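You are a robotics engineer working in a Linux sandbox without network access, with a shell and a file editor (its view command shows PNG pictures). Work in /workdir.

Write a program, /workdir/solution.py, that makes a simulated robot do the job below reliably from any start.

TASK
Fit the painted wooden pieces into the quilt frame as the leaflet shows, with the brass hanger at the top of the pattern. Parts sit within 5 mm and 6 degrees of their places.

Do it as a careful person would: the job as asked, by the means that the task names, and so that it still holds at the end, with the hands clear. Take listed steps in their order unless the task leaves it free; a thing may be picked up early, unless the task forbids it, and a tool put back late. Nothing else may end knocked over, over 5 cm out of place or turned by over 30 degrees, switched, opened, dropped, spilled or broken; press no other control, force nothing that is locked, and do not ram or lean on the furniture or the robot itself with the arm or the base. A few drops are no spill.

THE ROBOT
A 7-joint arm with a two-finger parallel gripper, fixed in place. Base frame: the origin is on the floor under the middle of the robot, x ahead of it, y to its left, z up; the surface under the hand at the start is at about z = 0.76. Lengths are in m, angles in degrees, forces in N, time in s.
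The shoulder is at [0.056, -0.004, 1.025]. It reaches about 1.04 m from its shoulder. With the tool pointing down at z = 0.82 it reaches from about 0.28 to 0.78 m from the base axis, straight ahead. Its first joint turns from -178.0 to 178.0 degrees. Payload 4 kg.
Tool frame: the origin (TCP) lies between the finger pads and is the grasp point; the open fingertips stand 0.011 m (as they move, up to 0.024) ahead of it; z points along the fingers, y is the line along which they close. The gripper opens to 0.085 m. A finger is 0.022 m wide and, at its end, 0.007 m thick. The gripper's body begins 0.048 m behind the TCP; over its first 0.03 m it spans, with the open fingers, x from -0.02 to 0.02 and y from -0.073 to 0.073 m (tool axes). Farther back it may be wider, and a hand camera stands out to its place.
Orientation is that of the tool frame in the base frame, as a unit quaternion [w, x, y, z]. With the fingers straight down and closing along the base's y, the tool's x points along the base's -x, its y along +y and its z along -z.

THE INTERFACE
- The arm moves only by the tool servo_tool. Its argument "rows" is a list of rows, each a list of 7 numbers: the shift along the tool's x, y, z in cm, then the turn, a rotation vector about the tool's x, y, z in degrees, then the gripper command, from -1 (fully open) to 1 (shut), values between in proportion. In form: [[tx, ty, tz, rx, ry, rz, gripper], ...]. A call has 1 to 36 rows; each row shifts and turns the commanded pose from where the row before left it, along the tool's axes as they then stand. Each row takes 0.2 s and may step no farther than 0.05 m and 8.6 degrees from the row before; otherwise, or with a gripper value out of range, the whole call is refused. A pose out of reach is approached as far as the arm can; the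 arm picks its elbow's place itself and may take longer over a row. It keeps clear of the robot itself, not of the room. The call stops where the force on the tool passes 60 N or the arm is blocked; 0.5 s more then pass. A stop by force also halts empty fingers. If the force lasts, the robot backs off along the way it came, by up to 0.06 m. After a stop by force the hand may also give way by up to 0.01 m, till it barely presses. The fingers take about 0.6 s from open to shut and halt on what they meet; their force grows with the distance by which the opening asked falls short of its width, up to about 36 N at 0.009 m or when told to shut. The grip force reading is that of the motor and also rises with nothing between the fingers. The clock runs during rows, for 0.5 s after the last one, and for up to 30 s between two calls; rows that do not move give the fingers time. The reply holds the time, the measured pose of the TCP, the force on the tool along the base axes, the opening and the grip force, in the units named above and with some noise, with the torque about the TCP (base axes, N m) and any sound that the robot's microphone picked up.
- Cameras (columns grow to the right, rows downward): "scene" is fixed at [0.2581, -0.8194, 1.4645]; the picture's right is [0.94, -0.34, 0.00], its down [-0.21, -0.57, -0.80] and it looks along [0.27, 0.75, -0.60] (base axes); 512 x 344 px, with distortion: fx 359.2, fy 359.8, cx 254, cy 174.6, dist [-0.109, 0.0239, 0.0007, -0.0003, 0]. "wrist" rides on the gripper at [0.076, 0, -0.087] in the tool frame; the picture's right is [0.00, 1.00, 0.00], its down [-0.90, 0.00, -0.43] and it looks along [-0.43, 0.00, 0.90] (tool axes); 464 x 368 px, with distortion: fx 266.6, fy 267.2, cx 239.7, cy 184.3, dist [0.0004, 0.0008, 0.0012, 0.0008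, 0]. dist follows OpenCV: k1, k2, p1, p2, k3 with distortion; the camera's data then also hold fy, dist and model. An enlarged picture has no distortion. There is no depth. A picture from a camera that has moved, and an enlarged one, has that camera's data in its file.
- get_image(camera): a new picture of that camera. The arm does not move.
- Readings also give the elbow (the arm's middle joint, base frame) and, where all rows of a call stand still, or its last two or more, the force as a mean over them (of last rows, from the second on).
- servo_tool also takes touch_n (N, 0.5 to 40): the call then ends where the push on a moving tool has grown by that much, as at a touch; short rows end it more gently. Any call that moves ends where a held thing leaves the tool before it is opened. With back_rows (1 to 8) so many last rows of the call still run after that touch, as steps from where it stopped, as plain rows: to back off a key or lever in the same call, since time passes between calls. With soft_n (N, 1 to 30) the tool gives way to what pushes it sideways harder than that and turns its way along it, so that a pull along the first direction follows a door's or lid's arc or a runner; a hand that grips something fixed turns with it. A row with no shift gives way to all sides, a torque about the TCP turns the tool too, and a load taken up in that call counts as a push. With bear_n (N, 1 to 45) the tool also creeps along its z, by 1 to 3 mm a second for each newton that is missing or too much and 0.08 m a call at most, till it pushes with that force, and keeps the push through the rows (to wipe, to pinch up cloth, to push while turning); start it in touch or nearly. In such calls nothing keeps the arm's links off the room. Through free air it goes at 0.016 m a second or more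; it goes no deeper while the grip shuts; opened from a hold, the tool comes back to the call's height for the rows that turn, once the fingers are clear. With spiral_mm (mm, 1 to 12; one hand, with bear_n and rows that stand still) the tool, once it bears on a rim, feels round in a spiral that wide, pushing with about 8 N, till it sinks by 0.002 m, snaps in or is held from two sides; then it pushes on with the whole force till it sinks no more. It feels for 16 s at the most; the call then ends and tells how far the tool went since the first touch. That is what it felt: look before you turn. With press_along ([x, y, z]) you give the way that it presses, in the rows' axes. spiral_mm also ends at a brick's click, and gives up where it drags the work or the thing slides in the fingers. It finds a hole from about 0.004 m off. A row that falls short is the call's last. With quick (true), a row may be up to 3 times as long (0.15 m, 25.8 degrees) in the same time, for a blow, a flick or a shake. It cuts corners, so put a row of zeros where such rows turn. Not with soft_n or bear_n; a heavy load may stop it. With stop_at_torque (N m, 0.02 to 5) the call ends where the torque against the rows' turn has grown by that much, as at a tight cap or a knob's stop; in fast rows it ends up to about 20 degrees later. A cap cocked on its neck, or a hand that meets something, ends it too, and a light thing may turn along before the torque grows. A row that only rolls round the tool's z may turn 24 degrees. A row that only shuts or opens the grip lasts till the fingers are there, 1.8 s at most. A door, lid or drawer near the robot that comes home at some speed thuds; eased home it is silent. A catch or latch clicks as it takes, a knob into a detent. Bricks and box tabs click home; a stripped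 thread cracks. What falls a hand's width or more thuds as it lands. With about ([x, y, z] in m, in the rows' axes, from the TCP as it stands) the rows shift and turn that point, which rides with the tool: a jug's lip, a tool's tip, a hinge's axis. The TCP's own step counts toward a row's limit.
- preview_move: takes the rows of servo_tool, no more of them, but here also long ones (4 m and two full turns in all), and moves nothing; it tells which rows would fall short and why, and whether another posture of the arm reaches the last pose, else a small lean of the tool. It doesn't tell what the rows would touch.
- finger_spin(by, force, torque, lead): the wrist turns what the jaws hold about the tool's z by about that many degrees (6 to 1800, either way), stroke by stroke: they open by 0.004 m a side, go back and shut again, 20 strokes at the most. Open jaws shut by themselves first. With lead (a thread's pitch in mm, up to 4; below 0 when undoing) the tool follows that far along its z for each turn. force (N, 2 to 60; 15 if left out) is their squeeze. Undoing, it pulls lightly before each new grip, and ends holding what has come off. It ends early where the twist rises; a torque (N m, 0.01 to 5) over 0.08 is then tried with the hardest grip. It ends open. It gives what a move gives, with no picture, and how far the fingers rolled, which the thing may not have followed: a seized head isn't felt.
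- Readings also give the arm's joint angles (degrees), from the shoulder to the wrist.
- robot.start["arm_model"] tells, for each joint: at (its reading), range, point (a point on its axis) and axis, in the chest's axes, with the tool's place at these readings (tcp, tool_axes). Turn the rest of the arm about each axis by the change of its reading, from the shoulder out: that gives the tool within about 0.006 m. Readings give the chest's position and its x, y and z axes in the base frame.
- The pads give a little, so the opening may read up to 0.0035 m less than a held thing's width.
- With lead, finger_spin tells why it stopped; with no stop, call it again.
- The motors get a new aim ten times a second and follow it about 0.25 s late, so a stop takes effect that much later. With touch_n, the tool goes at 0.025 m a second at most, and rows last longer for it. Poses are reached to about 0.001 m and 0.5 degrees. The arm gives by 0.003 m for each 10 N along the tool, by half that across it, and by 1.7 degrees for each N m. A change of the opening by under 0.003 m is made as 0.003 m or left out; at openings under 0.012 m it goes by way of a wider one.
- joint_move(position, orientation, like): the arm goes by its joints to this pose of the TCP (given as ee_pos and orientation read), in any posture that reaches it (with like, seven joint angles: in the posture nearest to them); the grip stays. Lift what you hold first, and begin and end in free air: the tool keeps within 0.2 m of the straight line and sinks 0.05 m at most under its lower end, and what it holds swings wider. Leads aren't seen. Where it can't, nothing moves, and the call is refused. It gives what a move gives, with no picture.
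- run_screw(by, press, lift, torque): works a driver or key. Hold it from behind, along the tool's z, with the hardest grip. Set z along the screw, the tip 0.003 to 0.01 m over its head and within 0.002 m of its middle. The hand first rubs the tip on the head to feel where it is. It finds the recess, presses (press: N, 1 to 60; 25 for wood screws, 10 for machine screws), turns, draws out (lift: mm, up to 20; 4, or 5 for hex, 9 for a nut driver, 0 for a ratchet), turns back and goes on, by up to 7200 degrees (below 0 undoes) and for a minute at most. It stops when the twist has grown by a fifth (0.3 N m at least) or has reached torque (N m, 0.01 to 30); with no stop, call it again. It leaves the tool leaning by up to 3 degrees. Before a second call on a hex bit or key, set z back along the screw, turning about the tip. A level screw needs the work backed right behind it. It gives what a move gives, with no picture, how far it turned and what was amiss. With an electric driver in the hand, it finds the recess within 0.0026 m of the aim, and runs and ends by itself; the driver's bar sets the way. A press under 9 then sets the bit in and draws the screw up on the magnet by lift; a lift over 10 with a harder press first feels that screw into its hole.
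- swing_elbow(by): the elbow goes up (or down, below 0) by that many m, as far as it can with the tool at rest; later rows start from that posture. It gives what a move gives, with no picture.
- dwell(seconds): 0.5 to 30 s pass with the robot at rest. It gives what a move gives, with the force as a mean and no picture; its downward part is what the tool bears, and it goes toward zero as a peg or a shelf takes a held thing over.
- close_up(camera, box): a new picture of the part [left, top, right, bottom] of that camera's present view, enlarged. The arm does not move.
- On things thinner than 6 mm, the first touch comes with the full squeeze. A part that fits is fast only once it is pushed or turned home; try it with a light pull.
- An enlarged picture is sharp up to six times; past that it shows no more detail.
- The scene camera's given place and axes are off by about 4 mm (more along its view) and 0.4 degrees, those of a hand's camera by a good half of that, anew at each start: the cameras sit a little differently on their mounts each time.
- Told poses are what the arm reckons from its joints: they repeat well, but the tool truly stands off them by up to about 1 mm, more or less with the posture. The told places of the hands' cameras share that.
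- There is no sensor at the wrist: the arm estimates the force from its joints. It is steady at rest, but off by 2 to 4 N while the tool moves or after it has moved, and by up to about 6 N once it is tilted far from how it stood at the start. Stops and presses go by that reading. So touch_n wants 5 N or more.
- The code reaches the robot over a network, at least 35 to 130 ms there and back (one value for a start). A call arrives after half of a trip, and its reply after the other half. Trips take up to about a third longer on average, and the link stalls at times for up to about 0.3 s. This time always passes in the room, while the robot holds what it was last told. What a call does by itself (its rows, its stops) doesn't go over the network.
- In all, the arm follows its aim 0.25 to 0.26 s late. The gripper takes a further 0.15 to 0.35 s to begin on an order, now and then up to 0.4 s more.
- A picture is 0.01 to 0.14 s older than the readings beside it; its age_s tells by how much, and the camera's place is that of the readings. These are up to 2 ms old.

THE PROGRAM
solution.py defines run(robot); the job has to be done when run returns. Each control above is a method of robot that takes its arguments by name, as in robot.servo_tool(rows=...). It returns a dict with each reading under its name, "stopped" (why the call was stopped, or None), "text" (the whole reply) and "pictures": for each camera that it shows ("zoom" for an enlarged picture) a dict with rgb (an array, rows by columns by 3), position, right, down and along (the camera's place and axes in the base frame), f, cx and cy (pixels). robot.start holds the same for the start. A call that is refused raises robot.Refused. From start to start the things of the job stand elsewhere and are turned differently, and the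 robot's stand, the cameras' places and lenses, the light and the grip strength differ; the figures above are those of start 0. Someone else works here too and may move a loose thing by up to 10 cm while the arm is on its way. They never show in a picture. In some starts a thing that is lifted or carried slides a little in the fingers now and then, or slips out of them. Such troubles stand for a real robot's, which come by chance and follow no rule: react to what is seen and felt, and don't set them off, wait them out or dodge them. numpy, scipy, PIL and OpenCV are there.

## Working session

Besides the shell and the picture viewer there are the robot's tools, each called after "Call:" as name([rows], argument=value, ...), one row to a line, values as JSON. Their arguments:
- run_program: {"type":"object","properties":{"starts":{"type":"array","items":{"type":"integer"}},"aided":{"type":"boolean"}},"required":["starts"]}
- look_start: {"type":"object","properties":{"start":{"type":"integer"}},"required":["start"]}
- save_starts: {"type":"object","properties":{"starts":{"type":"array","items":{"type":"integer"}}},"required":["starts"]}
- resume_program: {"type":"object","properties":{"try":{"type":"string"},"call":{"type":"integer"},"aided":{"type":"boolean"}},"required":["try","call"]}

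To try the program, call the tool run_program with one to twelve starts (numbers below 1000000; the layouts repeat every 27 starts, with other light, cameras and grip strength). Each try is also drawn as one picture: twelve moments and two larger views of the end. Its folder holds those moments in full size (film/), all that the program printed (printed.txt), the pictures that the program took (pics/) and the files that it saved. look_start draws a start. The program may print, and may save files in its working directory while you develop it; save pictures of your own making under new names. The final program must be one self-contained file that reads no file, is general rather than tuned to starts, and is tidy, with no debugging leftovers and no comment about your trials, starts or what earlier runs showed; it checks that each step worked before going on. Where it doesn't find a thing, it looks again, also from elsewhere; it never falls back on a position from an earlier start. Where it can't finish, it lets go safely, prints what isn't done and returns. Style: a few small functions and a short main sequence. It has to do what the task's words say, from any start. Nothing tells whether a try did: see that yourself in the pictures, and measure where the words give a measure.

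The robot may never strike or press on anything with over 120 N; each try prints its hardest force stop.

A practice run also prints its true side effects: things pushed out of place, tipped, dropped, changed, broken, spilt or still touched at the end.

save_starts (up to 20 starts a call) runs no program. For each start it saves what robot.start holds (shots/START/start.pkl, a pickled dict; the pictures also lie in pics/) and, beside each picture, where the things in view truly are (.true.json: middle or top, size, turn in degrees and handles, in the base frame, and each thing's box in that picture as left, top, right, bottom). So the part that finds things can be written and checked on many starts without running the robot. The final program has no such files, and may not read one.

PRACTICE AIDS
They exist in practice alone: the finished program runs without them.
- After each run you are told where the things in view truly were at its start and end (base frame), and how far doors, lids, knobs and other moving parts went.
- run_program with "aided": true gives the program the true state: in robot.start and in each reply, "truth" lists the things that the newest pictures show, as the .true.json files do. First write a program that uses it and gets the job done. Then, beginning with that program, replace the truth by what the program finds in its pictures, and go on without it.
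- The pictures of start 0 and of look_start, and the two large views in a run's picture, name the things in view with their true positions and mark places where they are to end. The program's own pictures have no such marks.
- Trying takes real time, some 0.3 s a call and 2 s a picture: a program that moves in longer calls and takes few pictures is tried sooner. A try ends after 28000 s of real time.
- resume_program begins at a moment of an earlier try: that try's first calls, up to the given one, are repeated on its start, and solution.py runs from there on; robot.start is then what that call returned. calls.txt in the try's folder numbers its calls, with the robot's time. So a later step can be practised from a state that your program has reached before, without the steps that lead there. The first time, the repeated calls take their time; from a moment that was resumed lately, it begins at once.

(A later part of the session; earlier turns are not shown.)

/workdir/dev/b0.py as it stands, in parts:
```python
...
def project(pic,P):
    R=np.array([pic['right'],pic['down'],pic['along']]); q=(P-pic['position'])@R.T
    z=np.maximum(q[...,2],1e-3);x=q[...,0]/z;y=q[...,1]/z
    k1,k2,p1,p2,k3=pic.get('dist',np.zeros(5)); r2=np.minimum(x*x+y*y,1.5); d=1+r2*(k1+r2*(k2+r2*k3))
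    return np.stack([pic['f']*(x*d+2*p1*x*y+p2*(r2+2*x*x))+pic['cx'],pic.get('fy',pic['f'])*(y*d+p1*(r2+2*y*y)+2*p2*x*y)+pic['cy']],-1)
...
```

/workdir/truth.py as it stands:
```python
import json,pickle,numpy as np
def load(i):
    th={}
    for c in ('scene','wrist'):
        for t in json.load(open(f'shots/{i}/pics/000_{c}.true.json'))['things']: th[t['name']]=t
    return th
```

Call:
run_program(starts=[1,3,8,10,11,15,20,23,26], aided=true)

```text
start 1: the program ran to its end; ended at 73 s after 49 calls; force stops 0; side effects: none; picture: runs/008_start1/film.png
truly, at the start (base frame, m): red center block middle [0.524, -0.209, 0.792], turned 142.0 degrees; short yellow strip middle [0.728, 0.491, 0.787], turned 0.0 degrees; long yellow strip middle [0.667, -0.228, 0.783], turned -142.0 degrees; short teal strip middle [0.452, 0.452, 0.782], turned 37.0 degrees; long teal strip middle [0.762, -0.187, 0.787], turned 64.0 degrees; short orange strip middle [0.434, -0.017, 0.77], turned -61.0 degrees; long orange strip middle [0.574, -0.016, 0.782], turned -90.0 degrees; short blue strip middle [0.439, -0.11, 0.778], turned -159.0 degrees; long blue strip middle [0.69, -0.027, 0.782], turned -90.0 degrees; short cream strip middle [0.632, -0.084, 0.779], turned -90.0 degrees; long cream strip middle [0.663, 0.542, 0.779], turned 0.0 degrees; short brown strip middle [0.744, -0.037, 0.779], turned -90.0 degrees; long brown strip middle [0.588, 0.491, 0.779], turned 0.0 degrees
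truly, at the end (base frame, m): red center block middle [0.524, -0.209, 0.792], turned 142.0 degrees; short yellow strip middle [0.728, 0.491, 0.787], turned 0.0 degrees; long yellow strip middle [0.667, -0.228, 0.783], turned -142.0 degrees; short teal strip middle [0.452, 0.452, 0.782], turned 37.0 degrees; long teal strip middle [0.762, -0.187, 0.787], turned 64.0 degrees; short orange strip middle [0.434, -0.017, 0.77], turned -61.0 degrees; long orange strip middle [0.574, -0.016, 0.782], turned -90.0 degrees; short blue strip middle [0.439, -0.11, 0.778], turned -159.0 degrees; long blue strip middle [0.69, -0.027, 0.782], turned -90.0 degrees; short cream strip middle [0.632, -0.084, 0.779], turned -90.0 degrees; long cream strip middle [0.663, 0.542, 0.779], turned 0.0 degrees; short brown strip middle [0.744, -0.037, 0.779], turned -90.0 degrees; long brown strip middle [0.588, 0.491, 0.779], turned 0.0 degrees; quilt frame middle [0.631, 0.341, 0.783], turned -90.0 degrees; grey project board middle [0.622, 0.171, 0.766], turned -90.0 degrees; folded booklet middle [0.577, 0.806, 0.761], turned 5.0 degrees
truly, parts that move: coin sorter crank turns from 0 (shut) to 360 (open) degrees: -0 at the start, -0 to -0 on the way, -0 at the end; coin tube rack slides from 0 (shut) to 40 (open) mm: -0 at the start, -0 to -0 on the way, -0 at the end

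start 3: the program ran to its end; ended at 63 s after 49 calls; force stops 0; side effects: none; picture: runs/008_start3/film.png
truly, at the start (base frame, m): red center block middle [0.388, -0.544, 0.792], turned -86.0 degrees; short yellow strip middle [0.818, -0.285, 0.773], turned 48.0 degrees; long yellow strip middle [0.314, -0.73, 0.787], turned -129.0 degrees; short teal strip middle [0.657, -0.017, 0.775], turned -17.0 degrees; long teal strip middle [0.254, -0.796, 0.773], turned 153.0 degrees; short orange strip middle [0.272, -0.504, 0.782], turned -129.0 degrees; long orange strip middle [0.136, -0.657, 0.782], turned -91.0 degrees; short blue strip middle [0.164, -0.515, 0.77], turned 42.0 degrees; long blue strip middle [0.393, -0.631, 0.782], turned -129.0 degrees; short cream strip middle [0.312, -0.639, 0.779], turned -129.0 degrees; long cream strip middle [0.726, -0.169, 0.779], turned -39.0 degrees; short brown strip middle [0.429, -0.672, 0.779], turned -129.0 degrees; long brown strip middle [0.636, -0.162, 0.779], turned -39.0 degrees; quilt frame middle [0.576, -0.306, 0.783], turned -129.0 degrees; grey project board middle [0.463, -0.434, 0.766], turned -129.0 degrees; leaflet middle [0.731, -0.513, 0.893], turned -129.0 degrees
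truly, at the end (base frame, m): red center block middle [0.388, -0.544, 0.792], turned -86.0 degrees; short yellow strip middle [0.818, -0.285, 0.773], turned 48.0 degrees; long yellow strip middle [0.314, -0.73, 0.787], turned -129.0 degrees; short teal strip middle [0.657, -0.017, 0.775], turned -17.0 degrees; long teal strip middle [0.254, -0.796, 0.773], turned 153.0 degrees; short orange strip middle [0.272, -0.504, 0.782], turned -129.0 degrees; long orange strip middle [0.136, -0.657, 0.782], turned -91.0 degrees; short blue strip middle [0.164, -0.515, 0.77], turned 42.0 degrees; long blue strip middle [0.393, -0.631, 0.782], turned -129.0 degrees; short cream strip middle [0.312, -0.639, 0.779], turned -129.0 degrees; long cream strip middle [0.726, -0.169, 0.779], turned -39.0 degrees; short brown strip middle [0.429, -0.672, 0.779], turned -129.0 degrees; long brown strip middle [0.636, -0.162, 0.779], turned -39.0 degrees; folded booklet middle [0.823, 0.091, 0.761], turned -34.0 degrees; quilt frame middle [0.576, -0.306, 0.783], turned -129.0 degrees; teal t-shirt middle [0.72, 0.313, 0.791], its own corners (two of the hem, then the upper outer ends) [[0.688, 0.324, 0.769], [0.704, 0.303, 0.761], [0.712, 0.209, 0.761], [0.761, 0.408, 0.762]], the middle of its top edge [0.764, 0.299, 0.762], 21% lying open
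truly, parts that move: coin tube rack slides from 0 (shut) to 40 (open) mm: -0 at the start, -0 to -0 on the way, -0 at the end; coin sorter crank turns from 0 (shut) to 360 (open) degrees: -0 at the start, -0 to -0 on the way, -0 at the end; stapler arm turns from 0 (shut) to 12 (open) degrees: -0 at the start, -0 to -0 on the way, -0 at the end

start 8: the program ran to its end; ended at 74 s after 49 calls; force stops 0; side effects: none; picture: runs/008_start8/film.png
truly, at the start (base frame, m): red center block middle [0.432, -0.294, 0.792], turned -108.0 degrees; short yellow strip middle [0.757, 0.361, 0.787], turned -6.0 degrees; long yellow strip middle [0.633, -0.227, 0.787], turned -86.0 degrees; short teal strip middle [0.461, 0.391, 0.775], turned -172.0 degrees; long teal strip middle [0.538, -0.254, 0.787], turned -96.0 degrees; short orange strip middle [0.441, -0.106, 0.78], turned -39.0 degrees; long orange strip middle [0.551, -0.127, 0.782], turned -96.0 degrees; short blue strip middle [0.482, -0.235, 0.782], turned -96.0 degrees; long blue strip middle [0.634, -0.115, 0.782], turned -80.0 degrees; short cream strip middle [0.642, -0.348, 0.773], turned -7.0 degrees; long cream strip middle [0.697, 0.419, 0.779], turned -6.0 degrees; short brown strip middle [0.718, -0.166, 0.779], turned -96.0 degrees; long brown strip middle [0.617, 0.376, 0.779], turned -6.0 degrees; quilt frame middle [0.645, 0.222, 0.783], turned -96.0 degrees
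truly, at the end (base frame, m): short yellow strip middle [0.757, 0.361, 0.787], turned -6.0 degrees; short teal strip middle [0.461, 0.391, 0.775], turned -172.0 degrees; short orange strip middle [0.441, -0.106, 0.78], turned -39.0 degrees; short cream strip middle [0.642, -0.348, 0.773], turned -7.0 degrees; long cream strip middle [0.697, 0.419, 0.779], turned -6.0 degrees; long brown strip middle [0.617, 0.376, 0.779], turned -6.0 degrees; quilt frame middle [0.645, 0.222, 0.783], turned -96.0 degrees; folded booklet middle [0.639, 0.69, 0.761], turned -1.0 degrees; grey project board middle [0.618, 0.054, 0.766], turned -96.0 degrees
truly, parts that move: stapler arm turns from 0 (shut) to 12 (open) degrees: -0 at the start, -0 to -0 on the way, -0 at the end; coin tube rack slides from 0 (shut) to 40 (open) mm: -0 at the start, -0 to -0 on the way, -0 at the end; coin sorter crank turns from 0 (shut) to 360 (open) degrees: -0 at the start, -0 to -0 on the way, -0 at the end

start 10: the program ran to its end; ended at 71 s after 49 calls; force stops 0; side effects: none; picture: runs/008_start10/film.png
truly, at the start (base frame, m): red center block middle [0.714, -0.247, 0.792], turned -171.0 degrees; short yellow strip middle [0.793, 0.388, 0.787], turned -3.0 degrees; long yellow strip middle [0.655, -0.074, 0.787], turned 88.0 degrees; short teal strip middle [0.504, 0.422, 0.775], turned -23.0 degrees; long teal strip middle [0.624, -0.295, 0.787], turned 144.0 degrees; short orange strip middle [0.485, -0.087, 0.778], turned -129.0 degrees; long orange strip middle [0.608, -0.109, 0.782], turned -93.0 degrees; short blue strip middle [0.509, -0.224, 0.782], turned -84.0 degrees; long blue strip middle [0.723, -0.127, 0.782], turned -93.0 degrees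; short cream strip middle [0.662, -0.18, 0.779], turned -93.0 degrees; long cream strip middle [0.795, 0.463, 0.776], turned -14.0 degrees; short brown strip middle [0.777, -0.14, 0.779], turned -93.0 degrees; long brown strip middle [0.653, 0.396, 0.779], turned -3.0 degrees; quilt frame middle [0.687, 0.244, 0.783], turned -93.0 degrees
truly, at the end (base frame, m): red center block middle [0.714, -0.247, 0.792], turned -171.0 degrees; short yellow strip middle [0.793, 0.388, 0.787], turned -3.0 degrees; long yellow strip middle [0.655, -0.074, 0.787], turned 88.0 degrees; short teal strip middle [0.504, 0.422, 0.775], turned -23.0 degrees; long teal strip middle [0.624, -0.295, 0.787], turned 144.0 degrees; short orange strip middle [0.485, -0.087, 0.778], turned -129.0 degrees; long orange strip middle [0.608, -0.109, 0.782], turned -93.0 degrees; short blue strip middle [0.509, -0.224, 0.782], turned -84.0 degrees; long blue strip middle [0.723, -0.127, 0.782], turned -93.0 degrees; short cream strip middle [0.662, -0.18, 0.779], turned -93.0 degrees; long cream strip middle [0.795, 0.463, 0.776], turned -14.0 degrees; short brown strip middle [0.777, -0.14, 0.779], turned -93.0 degrees; long brown strip middle [0.653, 0.396, 0.779], turned -3.0 degrees; quilt frame middle [0.687, 0.244, 0.783], turned -93.0 degrees; leaflet middle [0.96, 0.181, 0.893], turned -96.0 degrees; booklet stapler middle [0.94, 0.594, 0.791], turned -93.0 degrees
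truly, parts that move: coin sorter crank turns from 0 (shut) to 360 (open) degrees: -0 at the start, -0 to -0 on the way, -0 at the end; coin tube rack slides from 0 (shut) to 40 (open) mm: -0 at the start, -0 to -0 on the way, -0 at the end; stapler arm turns from 0 (shut) to 12 (open) degrees: -0 at the start, -0 to -0 on the way, -0 at the end

start 11: the program ran to its end; ended at 75 s after 49 calls; force stops 0; side effects: none; picture: runs/008_start11/film.png
truly, at the start (base frame, m): red center block middle [0.505, -0.278, 0.792], turned 17.0 degrees; short yellow strip middle [0.762, 0.406, 0.787], turned -5.0 degrees; long yellow strip middle [0.753, -0.298, 0.785], turned -6.0 degrees; short teal strip middle [0.477, 0.479, 0.773], turned -133.0 degrees; long teal strip middle [0.735, -0.231, 0.787], turned -13.0 degrees; short orange strip middle [0.431, -0.062, 0.773], turned 92.0 degrees; long orange strip middle [0.564, -0.085, 0.782], turned -95.0 degrees; short blue strip middle [0.402, -0.19, 0.77], turned 77.0 degrees; long blue strip middle [0.678, -0.107, 0.782], turned -95.0 degrees; short cream strip middle [0.61, -0.22, 0.779], turned -178.0 degrees; long cream strip middle [0.702, 0.463, 0.779], turned -5.0 degrees; short brown strip middle [0.731, -0.121, 0.779], turned -95.0 degrees; long brown strip middle [0.623, 0.418, 0.779], turned -5.0 degrees; grey project board middle [0.628, 0.097, 0.766], turned -95.0 degrees; quilt frame middle [0.652, 0.265, 0.783], turned -95.0 degrees
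truly, at the end (base frame, m): short yellow strip middle [0.762, 0.406, 0.787], turned -5.0 degrees; long yellow strip middle [0.753, -0.298, 0.785], turned -6.0 degrees; short teal strip middle [0.477, 0.479, 0.773], turned -133.0 degrees; long teal strip middle [0.735, -0.231, 0.787], turned -13.0 degrees; long orange strip middle [0.564, -0.085, 0.782], turned -95.0 degrees; long blue strip middle [0.678, -0.107, 0.782], turned -95.0 degrees; short cream strip middle [0.61, -0.22, 0.779], turned -178.0 degrees; long cream strip middle [0.702, 0.463, 0.779], turned -5.0 degrees; short brown strip middle [0.731, -0.121, 0.779], turned -95.0 degrees; long brown strip middle [0.623, 0.418, 0.779], turned -5.0 degrees; quilt frame middle [0.652, 0.265, 0.783], turned -95.0 degrees; folded booklet middle [0.64, 0.733, 0.761], turned 0.0 degrees; teal t-shirt middle [0.431, 0.862, 0.791], its own corners (two of the hem, then the upper outer ends) [[0.399, 0.853, 0.769], [0.424, 0.844, 0.761], [0.482, 0.771, 0.761], [0.413, 0.964, 0.762]], the middle of its top edge [0.477, 0.874, 0.762], 21% lying open
truly, parts that move: coin tube rack slides from 0 (shut) to 40 (open) mm: -0 at the start, -0 to -0 on the way, -0 at the end; coin sorter crank turns from 0 (shut) to 360 (open) degrees: -0 at the start, -0 to -0 on the way, -0 at the end

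start 15: the program ran to its end; ended at 55 s after 49 calls; force stops 0; side effects: none; picture: runs/008_start15/film.png
truly, at the start (base frame, m): red center block middle [0.614, -0.205, 0.792], turned -109.0 degrees; short yellow strip middle [0.751, 0.466, 0.773], turned 64.0 degrees; long yellow strip middle [0.714, -0.252, 0.787], turned 120.0 degrees; short teal strip middle [0.407, 0.503, 0.775], turned -89.0 degrees; long teal strip middle [0.605, -0.278, 0.787], turned 119.0 degrees; short orange strip middle [0.475, -0.211, 0.779], turned 144.0 degrees; long orange strip middle [0.562, -0.121, 0.782], turned -156.0 degrees; short blue strip middle [0.443, -0.096, 0.777], turned 148.0 degrees; long blue strip middle [0.698, -0.092, 0.782], turned -84.0 degrees; short cream strip middle [0.647, -0.101, 0.779], turned -90.0 degrees; long cream strip middle [0.542, 0.487, 0.776], turned -164.0 degrees; short brown strip middle [0.752, -0.097, 0.779], turned -84.0 degrees; long brown strip middle [0.544, 0.413, 0.779], turned 6.0 degrees; grey project board middle [0.61, 0.098, 0.766], turned -84.0 degrees; coin tube rack middle [0.819, -0.077, 0.804], slid to -0.0 (shut 0.0, open 0.04); coin sorter middle [0.864, -0.072, 0.85], turned -84.0 degrees
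truly, at the end (base frame, m): red center block middle [0.614, -0.205, 0.792], turned -109.0 degrees; short yellow strip middle [0.751, 0.466, 0.773], turned 64.0 degrees; long yellow strip middle [0.714, -0.252, 0.787], turned 120.0 degrees; short teal strip middle [0.407, 0.503, 0.775], turned -89.0 degrees; long teal strip middle [0.605, -0.278, 0.787], turned 119.0 degrees; short orange strip middle [0.475, -0.211, 0.779], turned 144.0 degrees; long orange strip middle [0.562, -0.121, 0.782], turned -156.0 degrees; short blue strip middle [0.443, -0.096, 0.777], turned 148.0 degrees; long blue strip middle [0.698, -0.092, 0.782], turned -84.0 degrees; short cream strip middle [0.647, -0.101, 0.779], turned -90.0 degrees; long cream strip middle [0.542, 0.487, 0.776], turned -164.0 degrees; short brown strip middle [0.752, -0.097, 0.779], turned -84.0 degrees; long brown strip middle [0.544, 0.413, 0.779], turned 6.0 degrees; folded booklet middle [0.501, 0.725, 0.761], turned 11.0 degrees; quilt frame middle [0.602, 0.268, 0.783], turned -84.0 degrees; teal t-shirt middle [0.271, 0.811, 0.791], its own corners (two of the hem, then the upper outer ends) [[0.241, 0.797, 0.769], [0.267, 0.793, 0.761], [0.338, 0.732, 0.761], [0.234, 0.908, 0.762]], the middle of its top edge [0.313, 0.832, 0.762], 21% lying open
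truly, parts that move: coin tube rack slides from 0 (shut) to 40 (open) mm: -0 at the start, -0 to -0 on the way, -0 at the end; coin sorter crank turns from 0 (shut) to 360 (open) degrees: -0 at the start, -0 to -0 on the way, -0 at the end; stapler arm turns from 0 (shut) to 12 (open) degrees: -0 at the start, -0 to -0 on the way, -0 at the end; adding machine switch slides from 0 (shut) to 16 (open) mm: 0 at the start, 0 to 0 on the way, 0 at the end

start 20: the program ran to its end; ended at 61 s after 49 calls; force stops 0; side effects: none; picture: runs/008_start20/film.png
truly, at the start (base frame, m): red center block middle [0.82, -0.275, 0.773], turned -10.0 degrees; short yellow strip middle [0.672, 0.438, 0.787], turned 5.0 degrees; long yellow strip middle [0.693, -0.208, 0.787], turned -85.0 degrees; short teal strip middle [0.388, 0.484, 0.775], turned 23.0 degrees; long teal strip middle [0.583, -0.2, 0.787], turned -97.0 degrees; short orange strip middle [0.506, -0.073, 0.782], turned -85.0 degrees; long orange strip middle [0.603, -0.032, 0.782], turned -123.0 degrees; short blue strip middle [0.42, -0.19, 0.77], turned 55.0 degrees; long blue strip middle [0.681, -0.081, 0.782], turned -85.0 degrees; short cream strip middle [0.637, -0.187, 0.779], turned 100.0 degrees; long cream strip middle [0.551, 0.525, 0.767], turned -175.0 degrees; short brown strip middle [0.736, -0.086, 0.779], turned -85.0 degrees; long brown strip middle [0.532, 0.425, 0.779], turned 5.0 degrees
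truly, at the end (base frame, m): red center block middle [0.82, -0.275, 0.773], turned -10.0 degrees; short yellow strip middle [0.672, 0.438, 0.787], turned 5.0 degrees; long yellow strip middle [0.693, -0.208, 0.787], turned -85.0 degrees; short teal strip middle [0.388, 0.484, 0.775], turned 23.0 degrees; long teal strip middle [0.583, -0.2, 0.787], turned -97.0 degrees; long orange strip middle [0.603, -0.032, 0.782], turned -123.0 degrees; short blue strip middle [0.42, -0.19, 0.77], turned 55.0 degrees; long blue strip middle [0.681, -0.081, 0.782], turned -85.0 degrees; short cream strip middle [0.637, -0.187, 0.779], turned 100.0 degrees; long cream strip middle [0.551, 0.525, 0.767], turned -175.0 degrees; short brown strip middle [0.736, -0.086, 0.779], turned -85.0 degrees; long brown strip middle [0.532, 0.425, 0.779], turned 5.0 degrees; quilt frame middle [0.589, 0.28, 0.783], turned -85.0 degrees; folded booklet middle [0.492, 0.738, 0.761], turned 10.0 degrees; booklet stapler middle [0.785, 0.664, 0.791], turned -85.0 degrees; stapler arm middle [0.832, 0.669, 0.815], turned to -0.0 degrees (shut 0.0, open 12.0)
truly, parts that move: coin tube rack slides from 0 (shut) to 40 (open) mm: -0 at the start, -0 to -0 on the way, -0 at the end; coin sorter crank turns from 0 (shut) to 360 (open) degrees: -0 at the start, -0 to -0 on the way, -0 at the end; stapler arm turns from 0 (shut) to 12 (open) degrees: -0 at the start, -0 to -0 on the way, -0 at the end

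start 23: the program ran to its end; ended at 56 s after 49 calls; force stops 0; side effects: none; picture: runs/008_start23/film.png
truly, at the start (base frame, m): red center block middle [0.778, -0.449, 0.773], turned -113.0 degrees; short yellow strip middle [0.768, 0.239, 0.787], turned -7.0 degrees; long yellow strip middle [0.688, -0.477, 0.783], turned 62.0 degrees; short teal strip middle [0.488, 0.297, 0.775], turned 15.0 degrees; long teal strip middle [0.403, -0.374, 0.773], turned -97.0 degrees; short orange strip middle [0.419, -0.225, 0.777], turned -26.0 degrees; long orange strip middle [0.557, -0.248, 0.782], turned -97.0 degrees; short blue strip middle [0.487, -0.354, 0.782], turned -97.0 degrees; long blue strip middle [0.66, -0.338, 0.782], turned -85.0 degrees; short cream strip middle [0.607, -0.322, 0.779], turned -97.0 degrees; long cream strip middle [0.709, 0.297, 0.779], turned -7.0 degrees; short brown strip middle [0.724, -0.288, 0.779], turned -97.0 degrees; long brown strip middle [0.629, 0.254, 0.779], turned -7.0 degrees
truly, at the end (base frame, m): red center block middle [0.778, -0.449, 0.773], turned -113.0 degrees; short yellow strip middle [0.768, 0.239, 0.787], turned -7.0 degrees; long yellow strip middle [0.688, -0.477, 0.783], turned 62.0 degrees; short teal strip middle [0.488, 0.297, 0.775], turned 15.0 degrees; long teal strip middle [0.403, -0.374, 0.773], turned -97.0 degrees; short orange strip middle [0.419, -0.225, 0.777], turned -26.0 degrees; long orange strip middle [0.557, -0.248, 0.782], turned -97.0 degrees; short blue strip middle [0.487, -0.354, 0.782], turned -97.0 degrees; long blue strip middle [0.66, -0.338, 0.782], turned -85.0 degrees; short cream strip middle [0.607, -0.322, 0.779], turned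 -97.0 degrees; long cream strip middle [0.709, 0.297, 0.779], turned -7.0 degrees; short brown strip middle [0.724, -0.288, 0.779], turned -97.0 degrees; long brown strip middle [0.629, 0.254, 0.779], turned -7.0 degrees; grey project board middle [0.626, -0.067, 0.766], turned -97.0 degrees; coin tube rack middle [0.793, -0.283, 0.804], slid to -0.0 (shut 0.0, open 0.04)
truly, parts that move: coin tube rack slides from 0 (shut) to 40 (open) mm: -0 at the start, -0 to -0 on the way, -0 at the end; coin sorter crank turns from 0 (shut) to 360 (open) degrees: -0 at the start, -0 to -0 on the way, -0 at the end

start 26: the program ran to its end; ended at 55 s after 49 calls; force stops 0; side effects: none; picture: runs/008_start26/film.png
truly, at the start (base frame, m): red center block middle [0.338, -0.558, 0.792], turned -54.0 degrees; short yellow strip middle [0.757, -0.194, 0.773], turned 47.0 degrees; long yellow strip middle [0.202, -0.771, 0.787], turned -44.0 degrees; short teal strip middle [0.57, -0.098, 0.775], turned -165.0 degrees; long teal strip middle [0.164, -0.627, 0.787], turned -140.0 degrees; short orange strip middle [0.156, -0.463, 0.777], turned -40.0 degrees; long orange strip middle [0.262, -0.546, 0.782], turned -140.0 degrees; short blue strip middle [0.137, -0.574, 0.782], turned -140.0 degrees; long blue strip middle [0.327, -0.643, 0.782], turned -140.0 degrees; short cream strip middle [0.246, -0.634, 0.779], turned -140.0 degrees; long cream strip middle [0.801, -0.296, 0.778], turned 114.0 degrees; short brown strip middle [0.354, -0.691, 0.779], turned -140.0 degrees; long brown strip middle [0.662, -0.234, 0.779], turned -50.0 degrees; quilt frame middle [0.573, -0.363, 0.783], turned -140.0 degrees; grey project board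 middle [0.437, -0.464, 0.766], turned -140.0 degrees
truly, at the end (base frame, m): red center block middle [0.338, -0.558, 0.792], turned -54.0 degrees; short yellow strip middle [0.757, -0.194, 0.773], turned 47.0 degrees; long yellow strip middle [0.202, -0.771, 0.787], turned -44.0 degrees; short teal strip middle [0.57, -0.098, 0.775], turned -165.0 degrees; long teal strip middle [0.164, -0.627, 0.787], turned -140.0 degrees; short orange strip middle [0.156, -0.463, 0.777], turned -40.0 degrees; long orange strip middle [0.262, -0.546, 0.782], turned -140.0 degrees; short blue strip middle [0.137, -0.574, 0.782], turned -140.0 degrees; long blue strip middle [0.327, -0.643, 0.782], turned -140.0 degrees; short cream strip middle [0.246, -0.634, 0.779], turned -140.0 degrees; long cream strip middle [0.801, -0.296, 0.778], turned 114.0 degrees; short brown strip middle [0.354, -0.691, 0.779], turned -140.0 degrees; long brown strip middle [0.662, -0.234, 0.779], turned -50.0 degrees; quilt frame middle [0.573, -0.363, 0.783], turned -140.0 degrees; folded booklet middle [0.897, -0.025, 0.761], turned -45.0 degrees; booklet stapler middle [1.002, -0.308, 0.791], turned -140.0 degrees
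truly, parts that move: coin tube rack slides from 0 (shut) to 40 (open) mm: -0 at the start, -0 to -0 on the way, -0 at the end; coin sorter crank turns from 0 (shut) to 360 (open) degrees: -0 at the start, -0 to -0 on the way, -0 at the end; stapler arm turns from 0 (shut) to 12 (open) degrees: -0 at the start, -0 to -0 on the way, -0 at the end
```

```bash
cd /workdir
python - <<'E'
import cv2,pickle,numpy as np,glob
rows=[]
for s in (1,3,8,11,20,26):
    L=pickle.load(open(f'runs/008_start{s}/log.pkl','rb'))['pics']
    S=[p['rgb'][...,::-1] for p in L[:6]]
    if s in (8,11): pass
    rows.append(np.hstack([S[i] for i in (1,3,4,5)]))
cv2.imwrite('v/m.png',np.vstack(rows[:5]))
for f in sorted(glob.glob('runs/008*/log.pkl')):
    L=pickle.load(open(f,'rb'))['pics']
    th={t['name']:t for p in L for t in p['truth']}
    b=th['grey project board'];a=np.radians(b['yaw']+90);R=np.array([[np.cos(a),np.sin(a)],[-np.sin(a),np.cos(a)]])
    print(f[9:16],[(n[:12],(R@(np.array(t['centre'][:2])-b['centre'][:2])).round(3).tolist(),t.get('yaw',0)-b['yaw']) for n,t in th.items() if n in('leaflet','coin sorter','booklet stapler')])
    for n,t in th.items():
        if f.endswith('t8/log.pkl') and 'strip' not in n and 'block' not in n: print('   ',n,(R@(np.array(t['centre'][:2])-b['centre'][:2])).round(3),t.get('size'),t.get('foot_top_z'))
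E
```

```text
start1/ [('leaflet', [0.28, 0.129], -1.0), ('booklet stap', [0.24, 0.535], 0.0), ('coin sorter', [0.235, -0.195], 0.0)]
start10 [('leaflet', [0.286, 0.121], -3.0), ('coin sorter', [0.233, -0.197], 0.0), ('booklet stap', [0.244, 0.533], 0.0)]
start11 [('leaflet', [0.279, 0.116], -3.0), ('coin sorter', [0.235, -0.196], 0.0)]
start15 [('coin sorter', [0.235, -0.196], 0.0), ('leaflet', [0.284, 0.105], 0.0), ('booklet stap', [0.241, 0.534], 0.0)]
start20 [('coin sorter', [0.236, -0.194], 0.0), ('leaflet', [0.277, 0.107], 0.0), ('booklet stap', [0.238, 0.535], 0.0)]
start23 [('coin sorter', [0.237, -0.194], 0.0), ('leaflet', [0.268, 0.114], 3.0)]
start26 [('leaflet', [0.269, 0.115], -1.0), ('coin sorter', [0.234, -0.197], 0.0), ('booklet stap', [0.244, 0.533], 0.0)]
start3/ [('leaflet', [0.258, 0.107], 0.0), ('coin sorter', [0.236, -0.193], 0.0), ('booklet stap', [0.236, 0.537], 0.0)]
start8/ [('leaflet', [0.281, 0.126], -2.0), ('coin sorter', [0.236, -0.194], 0.0), ('booklet stap', [0.239, 0.535], 0.0)]
    quilt frame [0.009 0.17 ] [0.222, 0.256, 0.023] [0.772, 0.795]
    folded booklet [-0.046  0.635] [0.105, 0.14, 0.003] [0.76, 0.763]
    leaflet [0.281 0.126] [0.42, 0.193, 0.265] [0.76, 1.025]
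    stapler arm [0.287 0.535] None None
    grey project board [0. 0.] [0.77, 0.3, 0.012] [0.76, 0.772]
    coin sorter crank [ 0.246 -0.301] None None
    coin tube rack [ 0.19  -0.195] None None
    coin sorter [ 0.236 -0.194] [0.15, 0.14, 0.18] [0.76, 0.94]
    expired member card [-0.034 -0.536] [0.085, 0.054, 0.001] [0.76, 0.761]
    blunt pencil [-0.107 -0.596] [0.178, 0.007, 0.007] [0.76, 0.767]
    junk postcard [ 0.056 -0.525] [0.14, 0.1, 0.001] [0.76, 0.761]
    magazine [ 0.268 -0.52 ] [0.205, 0.27, 0.007] [0.866, 0.873]
    booklet stapler [0.239 0.535] [0.17, 0.23, 0.062] [0.76, 0.822]
```

View /workdir/v/m.png

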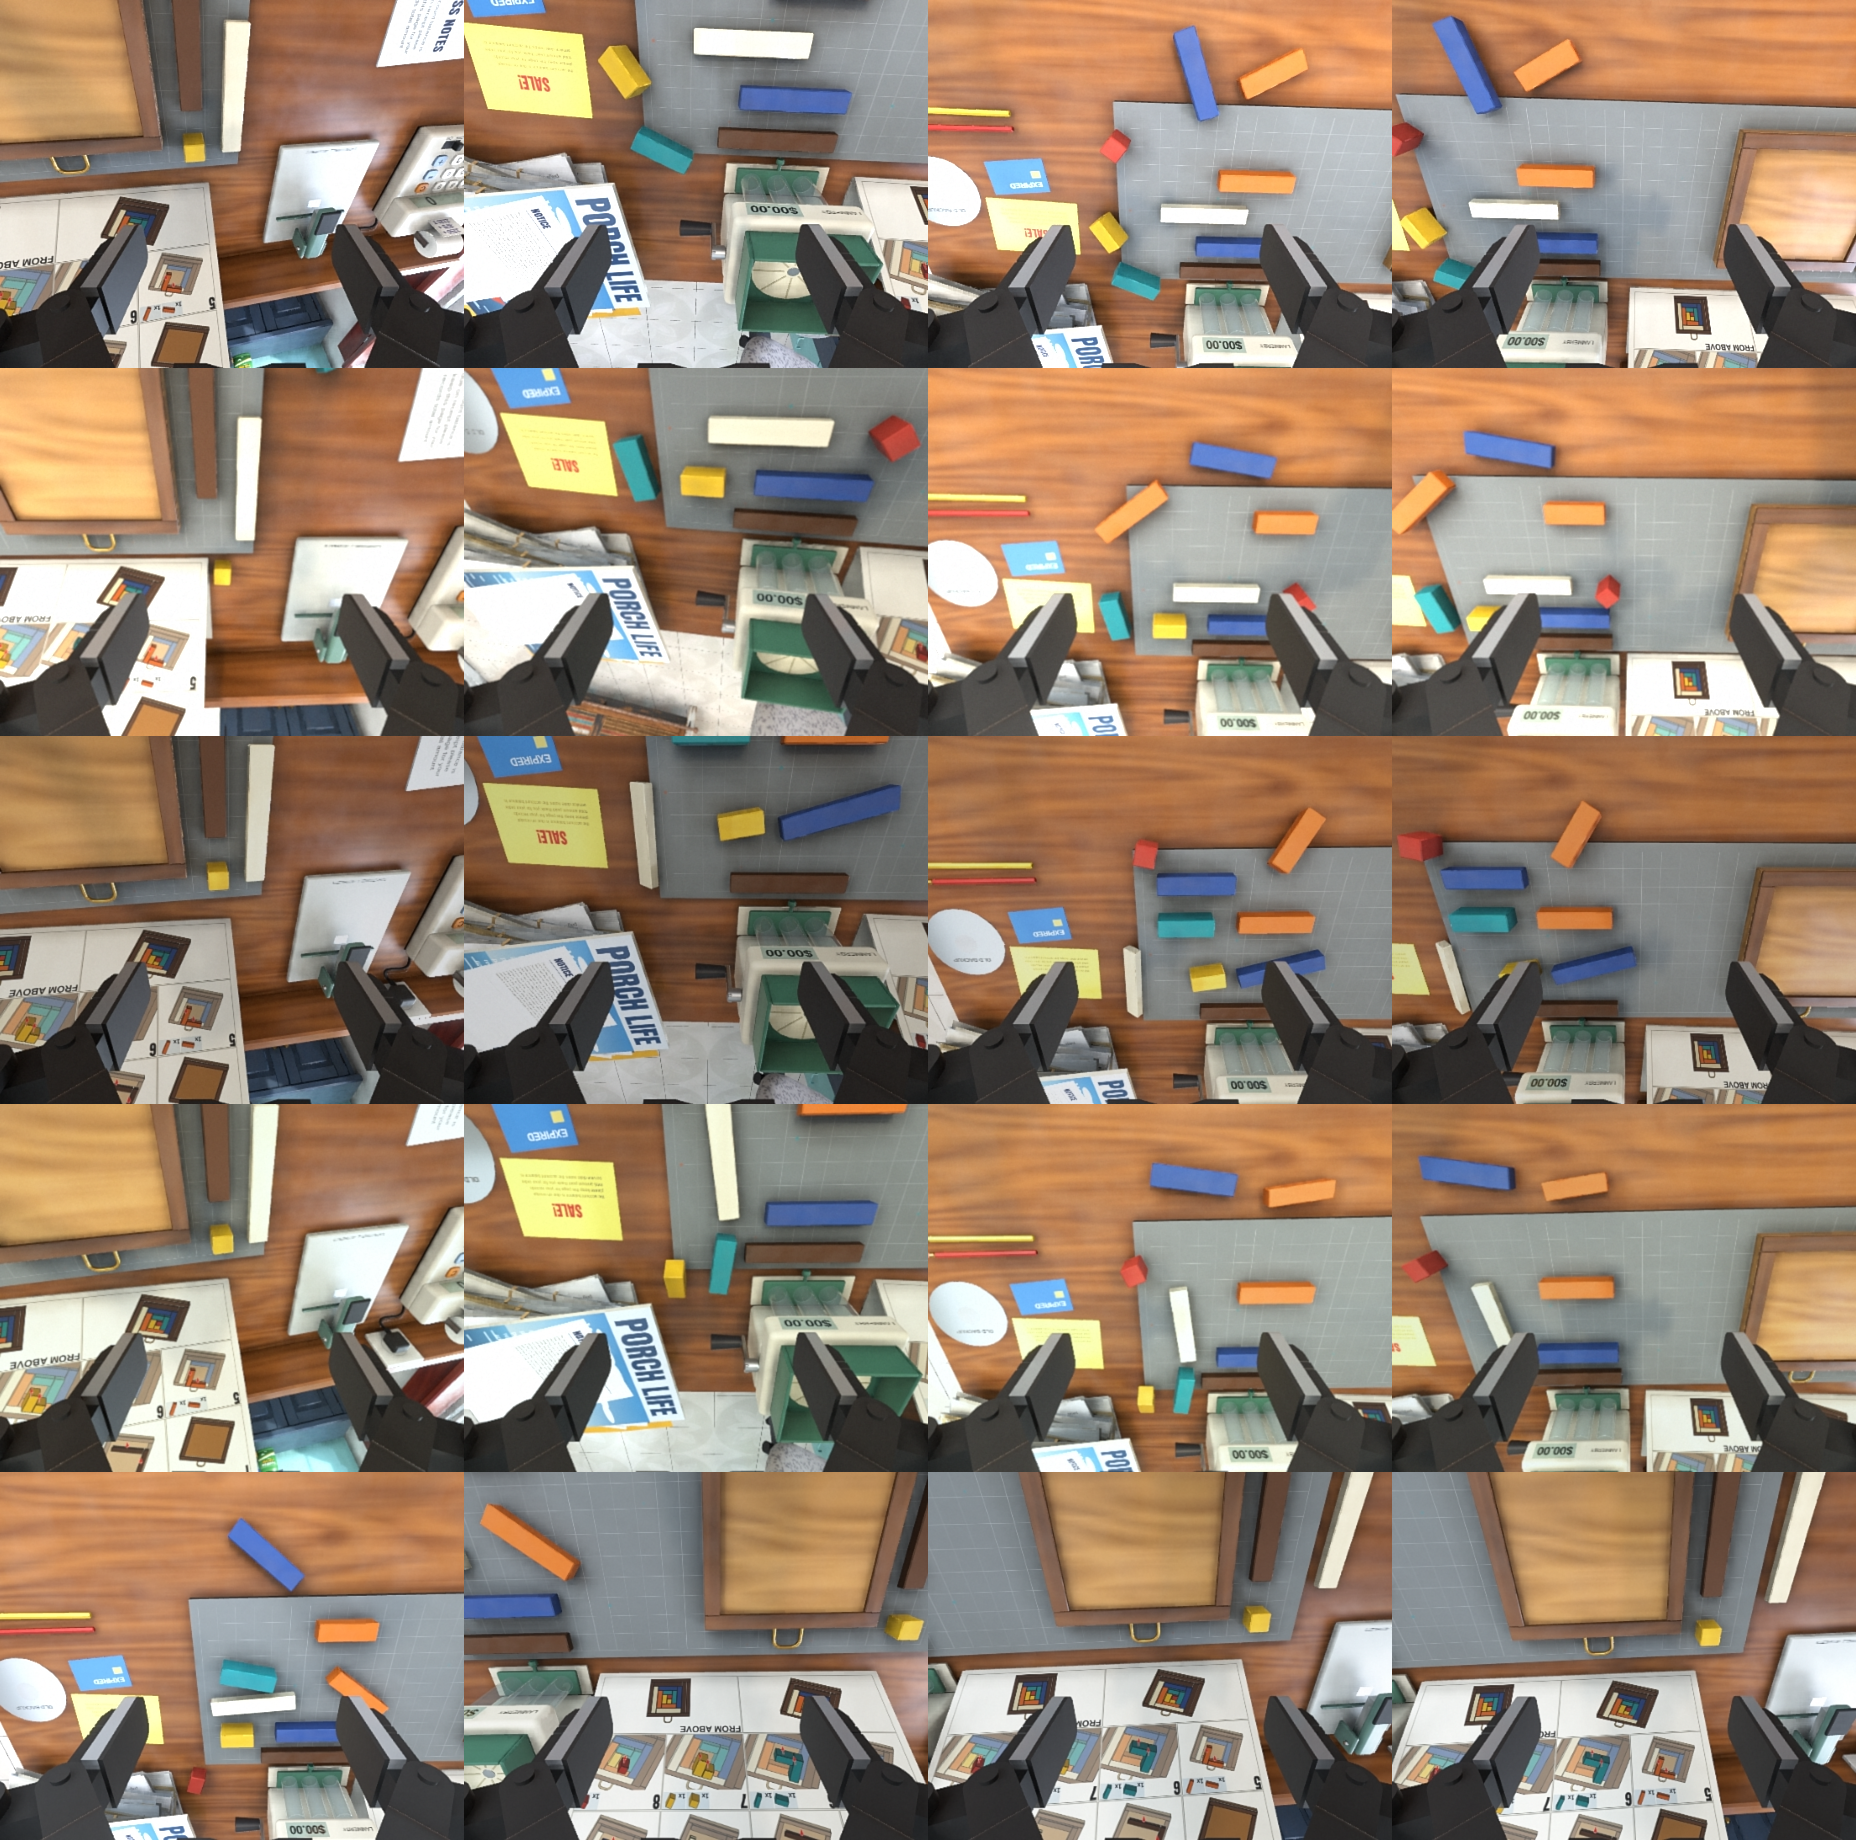

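```bash
cd /workdir; cat > dev/data.py <<'E'
import numpy as np, pickle, glob, sys
sys.path.insert(0,'/workdir/dev')
from b0 import project
def logs(pat='runs/008*/log.pkl'):
    for f in sorted(glob.glob(pat)):
        L=pickle.load(open(f,'rb')); th={}
        for p in L['pics']:
            for t in p['truth'] or []: th.setdefault(t['name'],t)
        yield f,L['start'],L['pics'],th
E
python - <<'E'
import sys;sys.path.insert(0,'dev')
from data import *
import cv2
C={}
def samp(p,P):
    u,v=project(p,np.array(P))
    if not(5<u<459 and 5<v<215): return
    return p['rgb'][int(v)-1:int(v)+3,int(u)-1:int(u)+3].reshape(-1,3).mean(0)
for f,s,L,th in logs():
    b=th['grey project board'];a=np.radians(b['yaw']+90);R=np.array([[np.cos(a),-np.sin(a),0],[np.sin(a),np.cos(a),0],[0,0,1]]);B=np.array(b['centre'])+[0,0,.006]
    G=[]
    for p in L:
        for n,t in th.items():
            if ('strip' in n or 'block' in n) and t['tilt'] in (0,90,180):
                c=samp(p,[*t['centre'][:2],t['foot_top_z'][1]])
                if c is not None: C.setdefault(n.split()[0 if 'block' in n else 1],[]).append(c)
        for k,pts in dict(board=[(0,0,0),(.1,0,0),(-.1,0,0)],desk=[(-.3,y,-.012) for y in (-.3,-.1,.1,.3)]+[(-.19,.15,-.012),(0,.48,-.012)],floor=[(0,.17,.017),(.05,.2,.017),(-.05,.12,.017)],rail=[(-.009,.17+.102,.023),(-.009,.17-.102,.023),(-.111,.17,.023)]).items():
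            for q in pts:
                c=samp(p,B+R@q)
                if c is not None:
                    C.setdefault(k,[]).append(c)
                    if k=='board':G.append(c)
    G=np.array(G);print(f[9:16],G.mean(0).round(),np.log(G[:,[0,2]]/G[:,1:2]).mean(0).round(3),np.log(G[:,[0,2]]/G[:,1:2]).std(0).round(3))
im=np.full((700,1400,3),255,np.uint8)
for k,v in C.items():
    v=np.array(v);h=cv2.cvtColor((v[None]/255).astype(np.float32),cv2.COLOR_RGB2HSV)[0];h[:,0]=(h[:,0]+60)%360-60
    print(k,len(v),np.median(v,0).round(),'H',np.percentile(h[:,0],[1,10,50,90,99]).round(),'S',np.percentile(h[:,1],[1,10,50,90,99]).round(2),'V',np.percentile(h[:,2],[1,10,50,90,99]).round(2))
rows=[]
for f,s,L,th in logs():
    rows+= [p['rgb'][:260,60:420,::-1] for p in L[9:] if 'orange' in p['tag'] or 'cream' in p['tag']]
print(len(rows))
cv2.imwrite('v/m.png',np.vstack([np.hstack(rows[r*5:r*5+5]) for r in range(4)]))
E
```

```text
start1/ [172. 180. 185.] [-0.044  0.03 ] [0.017 0.016]
start10 [142. 147. 148.] [-0.035  0.008] [0.015 0.017]
start11 [157. 165. 160.] [-0.051 -0.033] [0.01  0.011]
start15 [171. 171. 172.] [ 0.009 -0.009] [0.123 0.107]
start20 [138. 147. 153.] [-0.062  0.038] [0.009 0.005]
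start23 [157. 167. 174.] [-0.066  0.041] [0.007 0.004]
start26 [169. 170. 166.] [-0.005 -0.026] [0.005 0.005]
start3/ [181. 185. 180.] [-0.022 -0.028] [0.003 0.003]
start8/ [139. 138. 132.] [-0.002 -0.045] [0.095 0.139]
brown 79 [110.  78.  60.] H [19. 20. 21. 23. 25.] S [0.39 0.41 0.47 0.5  0.52] V [0.31 0.36 0.43 0.52 0.56]
desk 75 [186. 129.  84.] H [17. 19. 23. 26. 28.] S [0.38 0.45 0.53 0.59 0.61] V [0.46 0.51 0.73 0.93 1.  ]
floor 167 [222. 168. 109.] H [26. 30. 32. 35. 42.] S [0.33 0.46 0.51 0.55 0.57] V [0.67 0.74 0.87 1.   1.  ]
rail 140 [148. 111.  87.] H [18. 20. 22. 24. 27.] S [0.3  0.35 0.41 0.46 0.49] V [0.43 0.48 0.58 0.71 0.77]
yellow 50 [237. 202.  72.] H [43. 44. 47. 51. 60.] S [0.43 0.58 0.7  0.76 0.78] V [0.76 0.83 0.93 1.   1.  ]
cream 41 [253. 252. 233.] H [ 26.  48.  59. 133. 258.] S [0.   0.   0.07 0.13 0.14] V [0.84 0.9  1.   1.   1.  ]
blue 62 [ 82. 112. 182.] H [220. 222. 223. 223. 224.] S [0.48 0.5  0.53 0.57 0.59] V [0.54 0.62 0.72 0.82 0.86]
board 107 [156. 163. 162.] H [ 33.  77. 201. 206. 215.] S [0.02 0.02 0.05 0.1  0.52] V [0.52 0.56 0.65 0.75 0.81]
teal 58 [ 69. 167. 170.] H [113. 179. 182. 187. 188.] S [0.54 0.56 0.6  0.64 0.66] V [0.55 0.6  0.67 0.85 0.92]
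red 31 [200.  83.  70.] H [4. 4. 6. 6. 7.] S [0.61 0.62 0.66 0.68 0.69] V [0.55 0.61 0.78 0.99 1.  ]
orange 58 [254. 161.  87.] H [24. 25. 28. 33. 34.] S [0.56 0.59 0.64 0.7  0.75] V [0.84 0.89 0.99 1.   1.  ]
30
```

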